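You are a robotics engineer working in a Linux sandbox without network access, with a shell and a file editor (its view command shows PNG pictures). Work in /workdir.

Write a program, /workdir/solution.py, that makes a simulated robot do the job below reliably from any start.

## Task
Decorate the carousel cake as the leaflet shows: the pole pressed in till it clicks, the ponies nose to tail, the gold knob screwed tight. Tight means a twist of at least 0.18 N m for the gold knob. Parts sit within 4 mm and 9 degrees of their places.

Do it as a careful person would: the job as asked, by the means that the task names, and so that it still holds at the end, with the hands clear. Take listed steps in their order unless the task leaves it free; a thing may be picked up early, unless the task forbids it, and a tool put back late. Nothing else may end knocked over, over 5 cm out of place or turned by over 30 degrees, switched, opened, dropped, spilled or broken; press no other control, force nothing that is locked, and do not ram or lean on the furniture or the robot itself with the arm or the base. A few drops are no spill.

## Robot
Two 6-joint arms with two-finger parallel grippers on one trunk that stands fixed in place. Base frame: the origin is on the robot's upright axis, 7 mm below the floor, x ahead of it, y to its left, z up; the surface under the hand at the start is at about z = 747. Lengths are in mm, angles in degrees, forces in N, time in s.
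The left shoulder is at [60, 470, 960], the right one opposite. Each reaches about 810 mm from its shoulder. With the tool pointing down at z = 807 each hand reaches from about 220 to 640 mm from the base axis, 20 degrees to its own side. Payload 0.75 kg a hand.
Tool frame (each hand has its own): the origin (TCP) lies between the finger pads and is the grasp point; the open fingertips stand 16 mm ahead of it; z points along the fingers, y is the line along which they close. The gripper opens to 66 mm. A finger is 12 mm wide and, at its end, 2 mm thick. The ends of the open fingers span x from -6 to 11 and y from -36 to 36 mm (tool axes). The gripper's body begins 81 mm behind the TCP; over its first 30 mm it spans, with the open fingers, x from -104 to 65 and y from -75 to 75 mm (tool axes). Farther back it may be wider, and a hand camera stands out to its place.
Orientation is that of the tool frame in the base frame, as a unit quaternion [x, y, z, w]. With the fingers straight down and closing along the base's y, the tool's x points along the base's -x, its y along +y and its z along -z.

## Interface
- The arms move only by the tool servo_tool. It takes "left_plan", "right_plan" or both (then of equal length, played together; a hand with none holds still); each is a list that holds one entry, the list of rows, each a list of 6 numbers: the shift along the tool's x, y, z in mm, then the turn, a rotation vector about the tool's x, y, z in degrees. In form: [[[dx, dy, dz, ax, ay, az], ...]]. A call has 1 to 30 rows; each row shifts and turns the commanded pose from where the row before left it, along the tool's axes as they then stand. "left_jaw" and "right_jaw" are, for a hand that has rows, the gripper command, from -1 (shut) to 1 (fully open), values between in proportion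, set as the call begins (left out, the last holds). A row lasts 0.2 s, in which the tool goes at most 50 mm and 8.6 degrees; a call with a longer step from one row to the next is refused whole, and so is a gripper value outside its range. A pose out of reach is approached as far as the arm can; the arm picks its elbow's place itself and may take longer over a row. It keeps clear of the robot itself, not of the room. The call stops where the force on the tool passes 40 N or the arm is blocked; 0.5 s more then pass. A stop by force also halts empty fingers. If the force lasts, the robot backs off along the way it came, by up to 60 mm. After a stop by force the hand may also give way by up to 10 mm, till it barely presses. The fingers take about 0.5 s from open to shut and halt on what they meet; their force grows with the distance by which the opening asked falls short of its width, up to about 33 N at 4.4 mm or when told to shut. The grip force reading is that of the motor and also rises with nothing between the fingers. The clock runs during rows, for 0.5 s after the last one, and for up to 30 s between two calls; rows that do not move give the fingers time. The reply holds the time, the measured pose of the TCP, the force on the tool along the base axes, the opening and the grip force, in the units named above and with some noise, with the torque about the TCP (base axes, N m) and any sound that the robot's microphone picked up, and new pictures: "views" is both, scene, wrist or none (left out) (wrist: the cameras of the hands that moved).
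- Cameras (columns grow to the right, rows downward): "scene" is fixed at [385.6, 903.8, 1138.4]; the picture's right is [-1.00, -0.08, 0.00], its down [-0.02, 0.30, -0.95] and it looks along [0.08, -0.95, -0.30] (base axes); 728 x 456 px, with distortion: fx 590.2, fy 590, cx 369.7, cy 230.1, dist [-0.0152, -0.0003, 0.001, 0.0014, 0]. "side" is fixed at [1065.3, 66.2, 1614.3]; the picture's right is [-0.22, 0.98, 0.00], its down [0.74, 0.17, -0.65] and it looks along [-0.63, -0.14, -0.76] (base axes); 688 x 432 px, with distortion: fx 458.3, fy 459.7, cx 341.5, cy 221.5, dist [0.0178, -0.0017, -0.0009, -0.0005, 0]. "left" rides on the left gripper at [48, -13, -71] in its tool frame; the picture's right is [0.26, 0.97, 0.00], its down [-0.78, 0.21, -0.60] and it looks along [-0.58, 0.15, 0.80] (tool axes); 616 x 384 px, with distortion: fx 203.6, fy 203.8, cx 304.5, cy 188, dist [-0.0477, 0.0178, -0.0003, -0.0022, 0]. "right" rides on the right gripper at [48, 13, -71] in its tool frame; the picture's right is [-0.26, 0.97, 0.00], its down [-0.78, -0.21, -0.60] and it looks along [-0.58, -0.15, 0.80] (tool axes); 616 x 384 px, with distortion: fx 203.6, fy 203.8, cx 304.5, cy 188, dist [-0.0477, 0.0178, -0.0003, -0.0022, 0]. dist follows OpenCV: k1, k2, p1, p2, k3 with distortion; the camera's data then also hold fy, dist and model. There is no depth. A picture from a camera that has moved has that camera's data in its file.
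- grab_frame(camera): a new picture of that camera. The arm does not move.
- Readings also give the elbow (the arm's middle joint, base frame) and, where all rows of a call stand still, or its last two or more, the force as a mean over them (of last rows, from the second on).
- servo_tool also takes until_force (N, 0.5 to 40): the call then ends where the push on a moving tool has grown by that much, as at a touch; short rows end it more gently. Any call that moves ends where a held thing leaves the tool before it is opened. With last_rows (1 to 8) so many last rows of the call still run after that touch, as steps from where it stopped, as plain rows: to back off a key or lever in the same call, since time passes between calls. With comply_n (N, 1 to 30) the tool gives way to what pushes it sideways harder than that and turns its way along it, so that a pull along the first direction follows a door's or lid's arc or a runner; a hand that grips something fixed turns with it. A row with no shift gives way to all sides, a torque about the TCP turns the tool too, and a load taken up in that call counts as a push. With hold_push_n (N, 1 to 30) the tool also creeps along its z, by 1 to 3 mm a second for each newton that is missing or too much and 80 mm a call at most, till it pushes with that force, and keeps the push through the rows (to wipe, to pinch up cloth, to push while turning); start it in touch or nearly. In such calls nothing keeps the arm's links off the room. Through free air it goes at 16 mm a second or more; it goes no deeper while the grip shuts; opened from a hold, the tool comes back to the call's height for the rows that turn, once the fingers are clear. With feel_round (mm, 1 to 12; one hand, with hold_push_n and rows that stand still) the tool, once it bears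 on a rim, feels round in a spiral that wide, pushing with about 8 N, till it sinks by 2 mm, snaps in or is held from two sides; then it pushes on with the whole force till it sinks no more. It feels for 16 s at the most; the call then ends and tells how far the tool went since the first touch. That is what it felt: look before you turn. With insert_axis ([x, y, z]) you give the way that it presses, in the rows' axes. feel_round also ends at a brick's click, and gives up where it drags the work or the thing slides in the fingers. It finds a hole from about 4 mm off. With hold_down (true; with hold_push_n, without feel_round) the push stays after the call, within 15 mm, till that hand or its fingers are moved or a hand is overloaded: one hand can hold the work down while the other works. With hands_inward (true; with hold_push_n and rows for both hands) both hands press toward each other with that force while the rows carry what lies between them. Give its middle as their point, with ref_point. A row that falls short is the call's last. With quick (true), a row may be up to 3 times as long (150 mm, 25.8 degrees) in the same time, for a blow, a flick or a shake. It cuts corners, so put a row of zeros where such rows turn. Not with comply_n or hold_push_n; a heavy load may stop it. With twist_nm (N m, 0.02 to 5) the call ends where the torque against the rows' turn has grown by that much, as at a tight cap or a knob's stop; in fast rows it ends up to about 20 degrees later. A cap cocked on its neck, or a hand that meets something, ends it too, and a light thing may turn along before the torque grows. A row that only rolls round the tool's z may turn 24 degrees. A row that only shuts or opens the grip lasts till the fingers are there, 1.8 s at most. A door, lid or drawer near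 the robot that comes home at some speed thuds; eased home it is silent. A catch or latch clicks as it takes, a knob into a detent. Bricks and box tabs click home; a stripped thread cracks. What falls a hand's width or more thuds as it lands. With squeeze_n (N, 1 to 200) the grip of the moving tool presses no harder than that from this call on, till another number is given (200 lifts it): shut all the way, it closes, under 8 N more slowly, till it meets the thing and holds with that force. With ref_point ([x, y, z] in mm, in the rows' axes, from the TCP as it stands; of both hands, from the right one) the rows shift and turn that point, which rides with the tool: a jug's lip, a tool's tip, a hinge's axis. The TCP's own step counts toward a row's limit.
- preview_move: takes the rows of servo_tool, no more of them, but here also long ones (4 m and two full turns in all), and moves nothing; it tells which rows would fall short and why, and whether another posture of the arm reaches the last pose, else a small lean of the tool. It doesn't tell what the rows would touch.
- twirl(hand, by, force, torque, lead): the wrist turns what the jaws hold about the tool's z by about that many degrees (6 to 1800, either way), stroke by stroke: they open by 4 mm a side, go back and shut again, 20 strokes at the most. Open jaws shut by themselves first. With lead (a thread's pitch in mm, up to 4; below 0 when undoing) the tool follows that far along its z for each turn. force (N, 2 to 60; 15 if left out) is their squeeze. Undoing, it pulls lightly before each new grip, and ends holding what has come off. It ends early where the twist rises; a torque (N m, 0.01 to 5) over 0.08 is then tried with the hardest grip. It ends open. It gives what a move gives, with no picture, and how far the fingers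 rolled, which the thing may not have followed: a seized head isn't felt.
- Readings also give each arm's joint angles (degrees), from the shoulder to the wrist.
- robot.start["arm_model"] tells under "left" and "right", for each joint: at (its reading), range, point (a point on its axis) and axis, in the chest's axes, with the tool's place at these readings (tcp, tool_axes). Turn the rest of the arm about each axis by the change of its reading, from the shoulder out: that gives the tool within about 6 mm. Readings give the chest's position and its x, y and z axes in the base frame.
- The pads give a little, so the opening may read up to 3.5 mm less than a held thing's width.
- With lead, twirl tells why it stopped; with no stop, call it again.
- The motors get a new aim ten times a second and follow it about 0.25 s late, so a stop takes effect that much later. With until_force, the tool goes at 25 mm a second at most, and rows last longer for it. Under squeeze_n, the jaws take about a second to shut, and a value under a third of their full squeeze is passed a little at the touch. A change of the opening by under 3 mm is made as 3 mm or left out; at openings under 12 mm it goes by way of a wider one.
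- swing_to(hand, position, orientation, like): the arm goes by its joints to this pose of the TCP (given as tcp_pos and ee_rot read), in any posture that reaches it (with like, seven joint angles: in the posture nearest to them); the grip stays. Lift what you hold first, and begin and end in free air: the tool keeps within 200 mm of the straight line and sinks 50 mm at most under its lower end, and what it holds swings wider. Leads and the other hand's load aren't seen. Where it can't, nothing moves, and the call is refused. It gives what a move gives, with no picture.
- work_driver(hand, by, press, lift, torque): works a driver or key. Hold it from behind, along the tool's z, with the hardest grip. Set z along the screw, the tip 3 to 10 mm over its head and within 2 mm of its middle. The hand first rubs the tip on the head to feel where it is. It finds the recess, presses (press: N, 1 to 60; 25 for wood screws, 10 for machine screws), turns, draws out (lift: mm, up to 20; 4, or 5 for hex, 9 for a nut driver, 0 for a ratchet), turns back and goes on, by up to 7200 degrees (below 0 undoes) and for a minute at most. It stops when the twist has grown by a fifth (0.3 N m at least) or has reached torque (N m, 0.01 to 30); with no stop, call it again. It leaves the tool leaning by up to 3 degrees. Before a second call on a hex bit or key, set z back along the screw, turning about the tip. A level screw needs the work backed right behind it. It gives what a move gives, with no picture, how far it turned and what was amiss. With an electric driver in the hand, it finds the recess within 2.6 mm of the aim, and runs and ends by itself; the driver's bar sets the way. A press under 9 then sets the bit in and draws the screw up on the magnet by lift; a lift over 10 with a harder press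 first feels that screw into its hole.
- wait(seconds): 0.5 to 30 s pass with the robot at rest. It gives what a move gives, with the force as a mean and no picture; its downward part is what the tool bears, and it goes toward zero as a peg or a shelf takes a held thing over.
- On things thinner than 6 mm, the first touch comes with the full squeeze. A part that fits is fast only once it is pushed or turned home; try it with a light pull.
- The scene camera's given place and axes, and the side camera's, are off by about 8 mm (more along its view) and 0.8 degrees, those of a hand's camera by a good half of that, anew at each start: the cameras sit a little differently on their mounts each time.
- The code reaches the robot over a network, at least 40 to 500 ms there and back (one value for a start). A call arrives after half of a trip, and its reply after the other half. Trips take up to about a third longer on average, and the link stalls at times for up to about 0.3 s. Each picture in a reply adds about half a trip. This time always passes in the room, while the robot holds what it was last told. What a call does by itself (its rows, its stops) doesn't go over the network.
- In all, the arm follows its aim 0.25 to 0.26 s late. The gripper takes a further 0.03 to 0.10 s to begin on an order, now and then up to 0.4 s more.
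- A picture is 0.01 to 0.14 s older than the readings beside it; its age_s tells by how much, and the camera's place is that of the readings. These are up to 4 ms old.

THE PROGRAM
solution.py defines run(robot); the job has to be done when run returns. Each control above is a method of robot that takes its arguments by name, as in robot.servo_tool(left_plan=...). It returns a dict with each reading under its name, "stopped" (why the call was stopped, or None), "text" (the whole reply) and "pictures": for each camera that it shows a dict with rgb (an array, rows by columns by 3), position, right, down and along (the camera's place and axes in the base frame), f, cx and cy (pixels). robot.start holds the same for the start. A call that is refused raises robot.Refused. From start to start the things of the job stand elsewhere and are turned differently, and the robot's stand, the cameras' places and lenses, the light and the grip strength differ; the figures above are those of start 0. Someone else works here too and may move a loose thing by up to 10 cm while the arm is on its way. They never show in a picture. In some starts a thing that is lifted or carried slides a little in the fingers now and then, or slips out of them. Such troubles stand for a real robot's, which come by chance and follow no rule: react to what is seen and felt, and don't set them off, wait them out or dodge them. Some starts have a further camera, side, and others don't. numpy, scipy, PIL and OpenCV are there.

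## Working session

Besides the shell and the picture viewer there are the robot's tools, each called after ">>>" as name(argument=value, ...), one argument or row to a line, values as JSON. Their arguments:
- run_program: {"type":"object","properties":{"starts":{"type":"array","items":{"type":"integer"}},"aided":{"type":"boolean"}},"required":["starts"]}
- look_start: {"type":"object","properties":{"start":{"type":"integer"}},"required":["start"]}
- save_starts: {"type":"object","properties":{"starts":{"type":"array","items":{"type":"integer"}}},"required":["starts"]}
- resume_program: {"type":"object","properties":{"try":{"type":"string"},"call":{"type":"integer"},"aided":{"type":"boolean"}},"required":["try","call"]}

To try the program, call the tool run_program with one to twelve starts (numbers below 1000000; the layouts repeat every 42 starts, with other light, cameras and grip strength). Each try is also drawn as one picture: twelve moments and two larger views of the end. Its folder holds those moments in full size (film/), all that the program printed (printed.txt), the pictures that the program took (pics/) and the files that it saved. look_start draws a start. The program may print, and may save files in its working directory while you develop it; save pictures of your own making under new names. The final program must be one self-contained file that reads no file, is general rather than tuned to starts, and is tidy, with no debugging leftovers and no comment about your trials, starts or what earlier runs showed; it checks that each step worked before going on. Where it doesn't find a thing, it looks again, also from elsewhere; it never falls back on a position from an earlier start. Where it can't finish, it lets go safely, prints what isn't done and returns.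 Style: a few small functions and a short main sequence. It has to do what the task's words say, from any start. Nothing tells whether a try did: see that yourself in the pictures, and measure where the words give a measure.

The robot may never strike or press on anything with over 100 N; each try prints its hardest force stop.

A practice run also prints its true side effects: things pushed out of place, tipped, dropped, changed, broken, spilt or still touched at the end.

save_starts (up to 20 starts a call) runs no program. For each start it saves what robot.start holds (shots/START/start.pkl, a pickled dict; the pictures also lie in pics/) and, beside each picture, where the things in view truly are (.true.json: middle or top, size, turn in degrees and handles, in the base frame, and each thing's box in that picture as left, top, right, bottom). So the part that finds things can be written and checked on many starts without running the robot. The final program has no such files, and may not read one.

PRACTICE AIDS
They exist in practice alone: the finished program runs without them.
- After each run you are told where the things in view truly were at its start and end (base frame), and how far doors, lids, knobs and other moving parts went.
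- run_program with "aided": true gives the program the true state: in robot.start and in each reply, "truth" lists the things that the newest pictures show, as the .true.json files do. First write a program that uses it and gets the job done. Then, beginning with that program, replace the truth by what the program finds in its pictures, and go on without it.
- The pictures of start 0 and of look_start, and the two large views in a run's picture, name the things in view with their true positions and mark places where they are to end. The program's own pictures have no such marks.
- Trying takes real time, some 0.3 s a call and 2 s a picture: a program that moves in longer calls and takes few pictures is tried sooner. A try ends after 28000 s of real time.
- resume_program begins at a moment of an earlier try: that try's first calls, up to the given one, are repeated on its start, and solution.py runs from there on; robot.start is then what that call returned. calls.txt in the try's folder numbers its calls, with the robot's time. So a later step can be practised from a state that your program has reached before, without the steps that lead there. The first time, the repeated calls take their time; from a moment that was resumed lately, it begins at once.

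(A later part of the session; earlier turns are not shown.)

View /workdir/tmp/a.png

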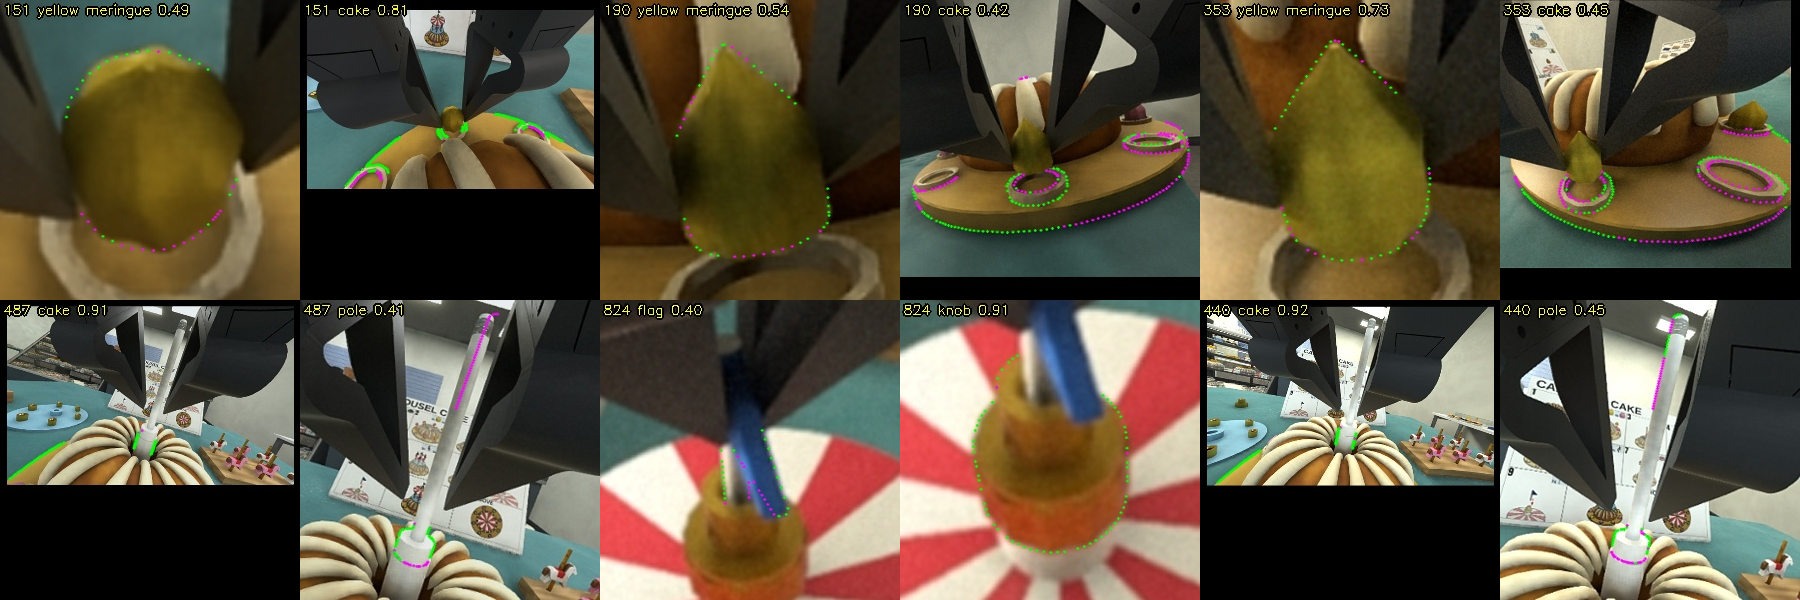

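```bash
cd /workdir && ls && wc -l src/* && cat src/j_job.py
```

```text
__pycache__
build.sh
data
dev
lay.py
lg
mont.py
pics
runs
shots
solution.py
src
start0
tmp
  132 src/a_geometry.py
  114 src/b_shapes.py
  129 src/b_shapes2.py
  184 src/c_vision.py
  143 src/d_arm.py
   93 src/e_calibrate.py
  231 src/f_scene.py
  101 src/g_plan.py
   60 src/h_route.py
  207 src/i_handle.py
  199 src/j_job.py
 1593 total


# ---------------------------------------------------------------- the job

PITCH, TIGHT, SHORT_STROKE = 1.5, 0.2, 24


def spans(scene, points):
    """The level distances of the points from the two shoulders."""
    return np.array([norm((points - arm.stand[:3, 3])[..., :2], axis=-1) for arm in scene.arms])


def slide_cake(scene, cost):
    """Slide the cake, its socket caged between the open fingers, to the free place where the cost is least."""
    look_round(scene)
    cake = scene[CAKE]
    ways = np.mgrid[-170:171:5, -80:81:5, 0:1].reshape(3, -1).T
    ways = ways[abs(ways[:, 1]) <= 0.6 * abs(ways[:, 0])]
    others = KDTree(scene.cloud(cake, *scene.on(cake))[:, :2])
    room = np.min([others.query((cake.place + share * ways)[:, :2])[0] for share in (0.25, 0.5, 0.75, 1)], axis=0) - 142
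    way = ways[np.argmin(cost(cake.place + ways) + 20 * np.maximum(14 - room, 0) + 0.05 * norm(ways, axis=1))]
    if norm(way) < 10:
        return
    start = upright(cake.place, atan2(way[1], way[0]))
    costs = np.array([own_costs(CAKE, arm) + place_costs(scene, arm, cake, start, 25)
                      + place_costs(scene, arm, cake, shift(*way) @ start, 25) for arm in scene.arms])
    costs[..., AZIMUTHS % 180 != 90] = np.inf
    number, *index = np.unravel_index(costs.argmin(), costs.shape)
    arm, grip = scene.arms[number], inv(cake.pose) @ start @ grips_on(CAKE)[tuple(index)]
    reach_for(scene, arm, cake, grip)
    for part in [*np.linspace(0 * way, way + 6 * unit(way), int(norm(way) / 20) + 2)[1:], way]:
        arm.glide(shift(*part) @ cake.pose @ grip, 5)
    scene.move(cake, shift(*way) @ cake.pose)
    arm.glide(arm.tool @ BACKED_OFF, 8)
    arm.glide(shift(z=100) @ arm.tool)
    if not scene.locate(cake, [scene.look(arm)], [4, 4, 0.5, 0, 0, 3]):
        raise Trouble("the cake did not slide")


def set_meringues(scene):
    cake = scene[CAKE]
    home = cake.place

    def fill(rings, relays=()):
        for ring in rings:
            loose = [thing for thing in scene.things
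                     if thing.kind is (PINK_MERINGUE, YELLOW_MERINGUE)[ring % 2] and not thing.done]
            meringue = min(loose, key=lambda thing: norm(thing.place - home + [200, 0, 0]))
            bring(scene, meringue, cake, shift(*RINGS[ring]), [shift(*RINGS[relay]) for relay in relays])

    fill((4, 5))
    slide_cake(scene, lambda places: sum(np.maximum(spans(scene, places + RINGS[ring]).min(0), 570) for ring in (0, 7)))
    fill((0, 7, 1, 6), relays=(2, 3))
    slide_cake(scene, lambda places: spans(scene, places).max(0) + 100 * np.maximum(norm(places - home, axis=1) - 36, 0))
    fill((2, 3))


def press_home(arm):
    """Press the held pole down, harder and harder, till it clicks."""
    start = arm.tool
    for push in range(6, 40, 4):
        if "snap" not in arm.heard:
            arm.glide(shift(z=(arm.tool - start)[2, 3]) @ start, push=push)
    arm.follow([arm.joints], push=0.1)


def set_pole(scene):
    for _ in range(3):
        bring(scene, scene[POLE], scene[CAKE], shift(z=68), fasten=press_home)
        if any("snap" in arm.heard for arm in scene.arms):
            scene[POLE].pose = scene[CAKE].pose @ shift(z=68)
            return
    raise Trouble("the pole did not click")


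def set_deck(scene):
    bring(scene, scene[DECK], scene[POLE], shift(z=34))
    scene[DECK].pose = scene[DECK].pose_like(scene[POLE].pose)


def set_barrel(scene):
    bring(scene, scene[BARREL], scene[POLE], shift(z=50))


def set_ponies(scene):
    """Fill the sockets, the farthest from the rack first, so that ponies can change hands in the nearer ones."""
    deck = scene[DECK]
    order = list(np.argsort(-norm(apply(deck.pose, SOCKETS) - scene[RACK].place + [200, 0, 0], axis=1)))
    while order:
        socket = order.pop(0)
        loose = [thing for thing in scene.things if thing.kind is PONIES[socket % 2] and not thing.done]
        pony = min(loose, key=lambda thing: spans(scene, thing.place).min())
        bring(scene, pony, deck, PONY_SEATS[socket], [PONY_SEATS[relay] for relay in order[-3:]])


def set_canopy(scene):
    bring(scene, scene[CANOPY], scene[POLE], upright(122 * UP, 22.5))


def longest_stroke(scene, knob):
    """The arm, the grip and the angle of the longest clockwise turn that a hand can give the knob."""
    costs = np.array([own_costs(KNOB, arm) + place_costs(scene, arm, knob, knob.pose, 10) for arm in scene.arms])
    steps = np.cumprod([np.roll(costs < 3.5, step, -1) for step in range(len(AZIMUTHS))], axis=0).sum(0)
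    number, *index = np.unravel_index(steps.argmax(), steps.shape)
    return scene.arms[number], grips_on(KNOB)[tuple(index)], (steps.max() - 1) * TURN_STEP


def canopy_turn(scene, arm):
    """How far the canopy has turned clockwise since it was last seen."""
    canopy, before = scene[CANOPY], scene[CANOPY].pose
    scene.locate(canopy, [scene.look(arm)], [1.5, 1.5, 0.5, 0.3, 0.3, 5])
    return (canopy.turn_to(before) + 10) % CANOPY.period - 10


def wind(scene, arm, pose, angle, twist):
    """Turn the held knob from a pose by that angle, but no farther once it drags the carousel along.

    Gives how far it dragged it, and whether it met that twist.
    """
    knob, seated, tight = scene[KNOB], scene[CANOPY].height + 35.2, False
    dragged = canopy_turn(scene, arm)
    while angle > 5:
        part = min(angle, np.clip((knob.height - seated) / PITCH * 360, SHORT_STROKE, 55))
        swivel(arm, pose, -part, 2 if part <= SHORT_STROKE else 4, push=1.5, twist_nm=twist)
        pose, angle, tight = pose @ turn("z", -part), angle - part, bool(arm.reply["stopped"])
        knob.height = max(knob.height - PITCH * part / 360, seated)
        dragged += canopy_turn(scene, arm)
        if tight or dragged > 2:
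            break
    return dragged, tight


def turn_knob(scene, angle, twist):
    """Take the knob anew, wind it as far as the arm allows, and let go."""
    knob = scene[KNOB]
    knob.pose = upright(knob.place)
    arm, grip, most = longest_stroke(scene, knob)
    try:
        reach_for(scene, arm, knob, grip)
        pose = knob.pose = upright(knob.place)
        grasp(arm, knob)
        result = wind(scene, arm, pose, min(angle, most), twist)
        release(arm, knob)
        return result
    except Trouble as trouble:
        print(f"Looking again: {trouble}.")
        release(arm, knob)
        look_round(scene)
        return 0, False


def screw_knob(scene):
    bring(scene, scene[KNOB], scene[CANOPY], shift(z=41))
    for _ in range(30):
        dragged, tight = turn_knob(scene, 360, TIGHT)
        if (tight or dragged > 2) and norm(scene[KNOB].place - scene[CANOPY].place) < 38:
            return
    raise Trouble("the knob does not go down")


def tighten_knob(scene):
    """The twist grows over a last quarter turn, which takes the carousel along.

    Before its end only twice the twist counts, since a fresh grip may begin by twisting the other way.
    """
    left = 82
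    for stroke in range(12):
        twist = TIGHT if left < 8 or stroke > 7 else 2 * TIGHT
        dragged, tight = turn_knob(scene, np.clip(left, 12, SHORT_STROKE), twist)
        left -= dragged
        if tight:
            return
    print("The knob may not be tight: the hand never felt the twist asked for.")


def set_flag(scene):
    scene[KNOB].pose = upright(scene[KNOB].place, yaw_of(scene[CAKE].pose))
    bring(scene, scene[FLAG], scene[KNOB], upright(13.5 * UP, -90))


def find_parts(scene):
    if search(scene, survey(scene.arms)):
        look_round(scene)


def run(robot):
    scene = Scene([Arm(robot, "left", 1), Arm(robot, "right", -1)])
    steps = [find_parts, set_meringues, set_pole, set_deck, set_barrel, set_ponies, set_canopy, screw_knob,
             tighten_knob, set_flag]
    try:
        while steps:
            steps[0](scene)
            steps.pop(0)
        print("The cake is decorated.")
    except (Trouble, robot.Refused) as trouble:
        print(f"Stopped: {trouble}. Not done:", ", ".join(step.__name__.replace("_", " ") for step in steps))
    for arm in scene.arms:
        with suppress(Trouble, robot.Refused):
            park(scene, arm)
```

```bash
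cd /workdir && cat src/i_*.py && cat dev/e11.py && cat dev/hook.py
```

```text
# ---------------------------------------------------------------- handling

STILL = np.zeros(6)
BACKED_OFF = shift(z=-40)


def park(scene, arm):
    if abs(arm.joints - HOME).max() > 5:
        travel(scene, arm, HOME)


def check(scene, thing, views, stray=1.5):
    """See a thing, and correct its pose."""
    lies = tilt_of(thing.pose) > 20
    level = thing.base is scene.ground and not lies
    scene.move(thing, shift(z=thing.height - thing.place[2]) @ thing.pose)
    if level:
        scene.move(thing, upright(thing.place, yaw_of(thing.pose)))
    lean, spin = 1.2 * (not level), atan2(2 * stray, max(thing.kind.shape.size[:2])) * bool(thing.kind.period or lies)
    if not scene.locate(thing, views, [stray, stray, 0.7, lean, lean, max(spin, 4 * bool(thing.kind.spins))]):
        raise Trouble(f"the {thing.kind.name} is not where it should be")


def reach_for(scene, arm, thing, grip):
    """Bring the open fingers round a thing, looking at it on the way."""
    park(scene, scene.other(arm))
    travel(scene, arm, arm.solve_nearest(thing.pose @ grip @ BACKED_OFF), thing.kind.width + SPARE + 2)
    check(scene, thing, [scene.look(arm)], 2)
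    arm.settle(arm.tool_at(arm.solve_nearest(thing.pose @ grip @ shift(z=-20))), 2.5, PAD)
    arm.settle(thing.pose @ grip, 1, PAD)


def gripped(arm, thing):
    return -4 < arm.opening - thing.kind.width < 2


def grasp(arm, thing):
    arm.send([STILL], squeeze_n=thing.kind.squeeze, **arm.jaw(0))
    if not gripped(arm, thing):
        raise Trouble(f"the fingers missed the {thing.kind.name}")
    arm.held, arm.grip = thing, inv(arm.tool) @ thing.pose


def release(arm, thing):
    """Open the fingers and draw them back from the thing."""
    arm.held = None
    arm.follow([arm.joints] * 2, **arm.jaw(max(arm.opening, thing.kind.width + SPARE)))
    arm.glide(arm.tool @ BACKED_OFF, 8)


def swivel(arm, pose, angle, step=4, **options):
    """Turn the held thing from a pose about its own axis."""
    angles = np.linspace(0, angle, int(abs(angle) / step) + 2)[1:]
    arm.follow([arm.solve_nearest(tool) for tool in pose @ turn("z", angles) @ inv(arm.grip)], **options)


def look_ahead(scene, arm, base, mouth, grip):
    """See from two sides where the base is, before a wide thing in the hand hides it."""
    views = []
    for angle in (-40 * arm.side, 0):
        travel(scene, arm, arm.solve_nearest(mouth @ upright(20 * UP, angle) @ grip, 595), 66)
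        views.append(scene.look(arm))
    check(scene, base, views)


def aim(scene, arm, base):
    """See where the base is, and how the held thing lies in the fingers. False if that does not show."""
    thing, views = arm.held, [scene.look(arm)]
    if not gripped(arm, thing):
        raise Trouble(f"the {thing.kind.name} has left the fingers")
    pads = upright(apply(arm.tool, PAD), yaw_of(arm.tool @ turn("z", 90)))
    seen = scene.locate(thing, views, [1.5, 1, 0.7, 1.5, 1.5, 3 * bool(thing.kind.period)], pads)
    arm.grip = inv(arm.tool) @ thing.pose
    if base is not scene.ground and not thing.kind.wide:
        check(scene, base, views)
    return seen


def lower(arm, goal, pushes):
    """Lower the held thing to a pose, pushing a little harder at each try. Gives how far it stays above."""
    for push in pushes:
        arm.glide(goal @ inv(arm.grip), 3, push=push)
        gap = (inv(goal) @ arm.tool @ arm.grip)[2, 3]
        if gap < 1:
            break
    return gap


def set_down(scene, arm, base, seat, back=False):
    """Carry the held thing over its seat on the base and lower it there. Back where it stood it may go unseen."""
    thing = arm.held
    depth = 0 if base is scene.ground else thing.kind.depth
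    pushes = (0.5, 1.5, 2.5) + (4, 5.5) * (depth > 5)

    def above(height):
        return shift(z=height) @ base.pose @ seat if base is scene.ground else base.pose @ seat @ shift(z=height)

    def hover(height, tolerance):
        goal = above(depth + height) @ inv(arm.grip)
        if norm((goal - arm.tool)[:2, 3]) > 30:
            raise Trouble(f"the place for the {thing.kind.name} has moved")
        arm.settle(goal, tolerance, arm.grip[:3, 3])

    lift, thing.base = 35 + thing.kind.depth * (thing.base is scene[POLE]), None
    arm.glide(shift(z=lift) @ arm.tool, 8)
    travel(scene, arm, arm.solve_nearest(above(depth + 20) @ inv(arm.grip)))
    for _ in range(1 if base.kind is DECK and not back else 4):   # a miss may set the deck spinning
        hover(12, 3)
        with suppress(*[Trouble] * back):
            aim(scene, arm, base)
        hover(4, 0.9)
        if lower(arm, above(max(depth - 9, 0)), pushes) < 2.5:
            break
        arm.glide(shift(z=15) @ arm.tool, 1.5)
    else:
        raise Trouble(f"the {thing.kind.name} does not go into its place")
    scene.put(thing, base, seat)
    for height in np.arange(0, depth - 9, 20)[::-1]:
        lower(arm, above(height), pushes)


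def straighten(scene, arm, base, seat):
    """Turn the held thing, which should stand at its seat on the base, till it faces as the seat does."""
    thing = arm.held
    for _ in range(3):
        seen = aim(scene, arm, base) or thing.kind not in PONIES
        if not (seen and thing.is_at(base.pose @ seat)) and not thing.kind.wide:
            thing.base = None
            raise Trouble(f"the {thing.kind.name} stands beside its place")
        angle = yaw_of(inv(thing.pose) @ base.pose @ seat)
        if abs(angle) > 1:
            swivel(arm, arm.tool @ arm.grip, angle)
        if abs(angle) < 10:
            break
    scene.put(thing, base, seat)


def look_round(scene):
    """Look over the table till everything that is not built in is seen again, where it was or elsewhere."""
    for aside in (0, 50, -50):
        views = []
        for arm in scene.arms:
            park(scene, scene.other(arm))
            for joints in lookouts(arm, aside, 70 * (scene[POLE].base is scene[CAKE])):
                travel(scene, arm, joints, 66)
                views.append(scene.look(arm))
        for thing in scene.things[1:]:
            if not thing.lost:
                try:
                    check(scene, thing, views)
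                    if thing.kind is DECK and scene.on(thing):
                        follow_deck(scene, views)
                except Trouble:
                    thing.lost = thing.base is scene.ground or not scene.on(thing) and not thing.done
        lost = search(scene, views)
        if not lost:
            return
    raise Trouble(f"the {lost[0].kind.name} is nowhere to be seen")


def move(scene, arm, thing, grip, base, pose, fasten):
    """Take a thing and set it at a pose on the base. If that fails, put it back and draw the hand clear."""
    origin, seat = (thing.base, inv(thing.base.pose) @ thing.pose), inv(base.pose) @ pose
    stays = thing.is_at(pose)
    park(scene, scene.other(arm))
    if thing.kind.wide and base is not scene.ground and not stays:
        look_ahead(scene, arm, base, pose @ shift(z=thing.kind.depth), grip)
    try:
        reach_for(scene, arm, thing, grip)
        grasp(arm, thing)
        if not stays:
            set_down(scene, arm, base, seat)
        if stays or thing.kind.period == 360:
            straighten(scene, arm, base, seat)
        if fasten:
            fasten(arm)
    except Trouble:
        if thing.base is None and gripped(arm, thing):
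            set_down(scene, arm, *origin, back=True)
        raise
    finally:
        if thing.base is None:
            scene.put(thing, base, seat)
        release(arm, thing)
    views = [scene.look(arm)]
    if base.kind in (CAKE, DECK):
        with suppress(Trouble):
            check(scene, base, views)
    check(scene, thing, views)


def bring(scene, thing, base, seat, relays=(), fasten=None):
    """Move a thing, in as many moves as it takes, till it is seen at its seat on the base."""
    for attempt in range(10):
        arm, grip, holder, pose = next_move(scene, thing, base, base.pose @ seat, relays)
        try:
            move(scene, arm, thing, grip, holder, pose, holder is base and fasten)
        except Trouble as trouble:
            print(f"Looking again: {trouble}.")
            look_round(scene)
        slack = 2.5 + attempt if thing.kind in PONIES else 5 + attempt
        thing.done = thing.is_at(base.pose @ seat) and abs(thing.turn_to(base.pose @ seat)) < slack
        if thing.done:
            return
    raise Trouble(f"the {thing.kind.name} is not in its place")

def grasp_flats(arm, knob, grip):
    pose, angles = knob.pose, np.array([0, -10, -20])
    def width_at(angle):
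        arm.follow([arm.joints] * 2, **arm.jaw(KNOB.width + SPARE))
        arm.glide(pose @ turn("z", angle) @ grip)
        arm.settle(pose @ turn("z", angle) @ grip, 1, PAD)
        grasp(arm, knob)
        return arm.opening
    widths = np.array([width_at(angle) for angle in angles])
    a=atan2(-widths @ sin(12 * angles), -widths @ cos(12 * angles)) / 12 % -30
    print(widths,'%.0f'%a,width_at(a),end=' ')

def run(robot):
    robot=Proxy(robot);scene=load_state(robot,'/workdir/runs/035_start21/state_942.pkl');CALLS[0]=930
    for a in scene.arms: a.command=a.reading
    knob,canopy=scene[KNOB],scene[CANOPY];knob.pose=upright(knob.place);arm,grip,angle=longest_stroke(scene,knob);grip=turn('z',-60)@grip
    T=lambda:arm.reply[arm.name+'_wrist_torque'][2]
    for a,step,thr in [(45,5,.26),(45,5,.26),(-45,8,5),(45,4,.22),(45,4,.3),(-45,8,5),(50,6,.26),(30,6,.36),(30,6,.46),(30,8,.6)]:
        reach_for(scene,arm,knob,grip);p=knob.pose=upright(knob.place);grasp_flats(arm,knob,grip);canopy_turn(scene,arm);t0=T()
        swivel(arm,p,-a,step,push=1.5,twist_nm=thr)
        print(a,step,thr,'went %.0f'%yaw_of(inv(p)@arm.tool@arm.grip),'STOP'*bool(arm.reply['stopped']),'T',t0,T(),arm.opening,'c%.0f'%canopy_turn(scene,arm),arm.heard,pony_errors());release(arm,knob);knob.pose=p


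import pickle,time,os,sys
np.set_printoptions(precision=2,suppress=True,linewidth=200)
LOG=open('log.txt','w',buffering=1);T0=time.time();CALLS=[0];PANELS=[]
KINDS={k.name:k for k in list(globals().values()) if isinstance(k,Kind)}
_SW=swivel;_RUN=run;SEEN=[];TRUE=[[]];DY=[0]
def truth(p,d):
    for x in TRUE[0]:
        if norm(np.array(x['centre'])[:2]-p[:2])<d: log('    TRUTH',x['name'],np.array(x['centre']),x['yaw'],x['tilt'])
def log(*a): print('[%d]'%CALLS[0],*a,file=LOG)
class Proxy:
    def __init__(s,robot): s.r=robot;s.start=robot.start;s.Refused=robot.Refused
    def __getattr__(s,name):
        def call(**kw):
            r=getattr(s.r,name)(**kw);CALLS[0]+=1
            extra={k:v for k,v in r.items() if k not in s.start and 'mean force' not in k and 'allow a turn' not in k and k not in('taken','truth')}
            if extra or r['stopped']: log('REPLY',name,extra,r['stopped'])
            if r.get('truth'):
                TRUE[0]=r['truth'];y=[int(x['yaw']) for x in r['truth'] if 'deck' in x['name'] and 830<x['centre'][2]<872]
                if y and abs(wrap(y[0]-DY[0]))>2: log('DECK truly',y[0]);DY[0]=y[0]
            return r
        return call
def save_state(scene,**more):
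    T=scene.things;ix=lambda t:None if t is None else T.index(t)
    pickle.dump(dict(calls=CALLS[0],table=scene.table,things=[(t.kind.name,t.pose,ix(t.base)) for t in T],done=[t.done for t in T],height=[t.height for t in T],more=more,extra={k:v for k,v in vars(scene).items() if k not in('arms','things','table','views','ground')},arms=[(a.faults,a.tips,a.command,a.mount,ix(a.held),a.grip) for a in scene.arms]),open(f'state_{CALLS[0]}.pkl','wb'));log('STATE saved','%.0fs'%(time.time()-T0))
def load_state(robot,f):
    D=pickle.load(open(f,'rb'));st=dict(robot.r.wait(seconds=.5));st['pictures']=pickle.load(open('/workdir/shots/0/start.pkl','rb'))['pictures'];robot.start=st
    scene=Scene([Arm(robot,'left',1),Arm(robot,'right',-1)]);scene.table=D['table'];CALLS[0]=D['calls']+1;vars(scene).update(D['extra'])
    T=scene.things=[Thing(KINDS[n],p) for n,p,_ in D['things']]
    for t,(_,_,b) in zip(T,D['things']): t.base=None if b is None else T[b]
    for a,x in zip(scene.arms,D['arms']): a.faults,a.tips,a.command,a.mount,h,a.grip=x;a.command=a.command+a.reading*(a.command[2]<10);a.held=None if h is None else T[h]
    for t,d in zip(T,D.get('done',[])): t.done=d
    for t,d in zip(T,D.get('height',[t.place[2] for t in T])): t.height=d
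    scene.ground=T[0];return scene
def overlay(view,body,others,table,label,size=300):
    s,p=body;o=Outline(view,s,p,others,table);px=view.project(apply(p,s.points));px=np.clip(px,0,view.rgb.shape[1::-1])
    c=(px.min(0)+px.max(0))/2;half=np.ptp(px,axis=0).max()/2+14;k=size/2/half
    im=cv2.warpAffine(view.rgb[...,::-1],np.array([[-k,0,size/2+k*c[0]],[0,-k,size/2+k*c[1]]]),(size,size),flags=cv2.INTER_CUBIC)
    if len(o.points):
        off,cl,_=o.measure(p,2)
        for a,ok in zip(o.pixels(p),(cl>.15)&(abs(off)<1.3)): cv2.circle(im,tuple(((size/2-k*(a-c))*4).round().astype(int)),3,(0,255,0) if ok else (255,0,255),-1,cv2.LINE_AA,2)
    cv2.putText(im,label,(3,14),0,.45,(0,0,0),3);cv2.putText(im,label,(3,14),0,.45,(0,255,255));return im
def _locate(self,thing,views,spread,frame=None):
    before=thing.pose;others=self.bodies(thing);snap=[(t.kind.name,t.pose) for t in self.things];SEEN.clear();ok=_L(self,thing,views,spread,frame);pose,seen=thing.pose if ok else LAST[0][0],max(SEEN)
    log('  locate',thing.kind.name,len(views),'seen %.2f'%seen,'' if ok else 'FAILED','d',(pose-before)[:3,3],'dtilt %.1f'%tilt_of(inv(before)@pose),'at',pose[:3,3],'tilt %.1f yaw %.1f'%(tilt_of(pose),yaw_of(pose)))
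    os.makedirs('fit',exist_ok=True);n=f'fit/{CALLS[0]:04d}_{len(os.listdir("fit")):04d}'
    for k,v in enumerate(views[:2]*(len(views)<4)): cv2.imwrite(f'{n}_{k}.jpg',overlay(v,(thing.kind.shape,pose),others,self.table,'%d %s %.2f'%(CALLS[0],thing.kind.name,seen)))
    pickle.dump((snap,self.things.index(thing),[getattr(v,'n',None) for v in views],spread,frame,self.table),open(n+'.pkl','wb'))
    return ok
_L=Scene.locate;Scene.locate=_locate;LAST=[0];_F=fit_shape
def fit_shape(*a): LAST[0]=_F(*a);SEEN.append(LAST[0][1]);return LAST[0]
_K=Scene.look
def _look(self,arm):
    v=_K(self,arm);v.n=CALLS[0];os.makedirs('view',exist_ok=True);o=self.other(arm)
    cv2.imwrite(f'view/{v.n:04d}.png',v.rgb[::-1,::-1,::-1]);pickle.dump((v.focus,v.centre,v.lens,v.pose,[p for _,p in v.blockers],arm.opening,o.opening,o.side),open(f'view/{v.n:04d}.pkl','wb'));return v
Scene.look=_look

def wrap_fn(name,after):
    f=globals()[name]
    def g(*a,**k):
        r=f(*a,**k);after(r,*a,**k);return r
    g.__name__=name;globals()[name]=g
wrap_fn('best_moves',lambda r,S,t,st,g:log('PLAN',t.kind.name,len(st),'cost %.1f'%r[0],r[1][0].name,'lean %.0f h %.0f'%(180-tilt_of(r[1][1]),apply(r[1][1],PAD)[2]),'from',t.place.round(),'to',r[1][2].kind.name,r[1][3][:3,3].round(),'turn %.0f'%yaw_of(inv(t.pose)@r[1][3])))
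wrap_fn('bring',lambda r,S,t,b,s,*a,**k:(log('DONE',t.kind.name,to_row(inv(b.pose@s)@t.pose)),save_state(S)))
wrap_fn('slide_cake',lambda r,S,*a:(log('CAKE at',S[CAKE].place),save_state(S)))
wrap_fn('grasp',lambda r,a,t:log('  grasp opening',a.opening))
wrap_fn('move',lambda r,S,a,t,g,b,p,f:log('  moved',t.kind.name,to_row(inv(p)@t.pose)))
def _settle(self,goal,tol,point=(0,0,0)):
    c=CALLS[0];IN[0]=1;_S(self,goal,tol,point);IN[0]=0;log('  settle',tol,'calls',CALLS[0]-c,'err',apply(self.tool,point)-apply(goal,point))
_S=Arm.settle;Arm.settle=_settle;IN=[0]
def _glide(self,goal,*a,**k):
    _G(self,goal,*a,**k);p=self.grip[:3,3] if self.held else PAD
    if not IN[0]: log('  glide',k,'err',apply(self.tool,p)-apply(goal,p),'F',self.reply[self.name+'_force'],'open',self.opening)
_G=Arm.glide;Arm.glide=_glide
def _try(self,thing,*a):
    SEEN.clear();r=_BF(self,thing,*a)
    if SEEN: log('FOUND' if thing.lost else '  follow',thing.kind.name,np.sort(SEEN)[::-1][:2],*(('none',) if r is None else (r[:3,3],'tilt %.1f yaw %.1f'%(tilt_of(r),yaw_of(r)))))
    return r
_BF=Scene.best_fit;Scene.best_fit=_try
def _trouble(self,msg): log('TROUBLE',msg);Exception.__init__(self,msg)
Trouble.__init__=_trouble
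wrap_fn('find_parts',lambda r,S:save_state(S))
wrap_fn('look_round',lambda r,S:save_state(S))
wrap_fn('screw_knob',lambda r,S:save_state(S));wrap_fn('tighten_knob',lambda r,S:save_state(S))
wrap_fn('follow_deck',lambda r,S,v:log('  deck yaw %.1f'%yaw_of(S[DECK].pose)))
wrap_fn('longest_stroke',lambda r,*a:log('STROKE',r[0].name,'lean %.0f'%(180-tilt_of(r[1])),r[2]))
wrap_fn('turn_knob',lambda r,S,*a:log('  stroke %.0f %s'%r,'most %.0f twist %.2f'%a))
def pony_errors():
    g=lambda n:[t for t in TRUE[0] if n in t['name']];E={}
    for d in g('deck'):
        for t in g('pony'):
            r=np.subtract(t['centre'],d['centre']);a=atan2(r[1],r[0]);k=a-wrap(a-d['yaw'],60);E[round((k-d['yaw'])/60)%6]='%.0f'%wrap(t['yaw']-k-90)
    return ','.join(E.get(k,'.') for k in range(6))
wrap_fn('canopy_turn',lambda r,S,a:log('  canopy turned %.1f'%r,pony_errors()))
def swivel(arm,pose,angle,*a,**o):
    p=arm.tool@arm.grip;_SW(arm,pose,angle,*a,**o);log('  swivel %.0f of %.0f'%(yaw_of(inv(p)@arm.tool@arm.grip),angle),'T',arm.reply[arm.name+'_wrist_torque'][2],arm.opening)
def run(robot):
    import resource
    try: _RUN(Proxy(robot))
    finally: pickle.dump(TRUE[0],open('truth_end.pkl','wb'));log('END %.0fs cpu %.0f mem %d'%(time.time()-T0,time.process_time(),resource.getrusage(0).ru_maxrss/1000))
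```

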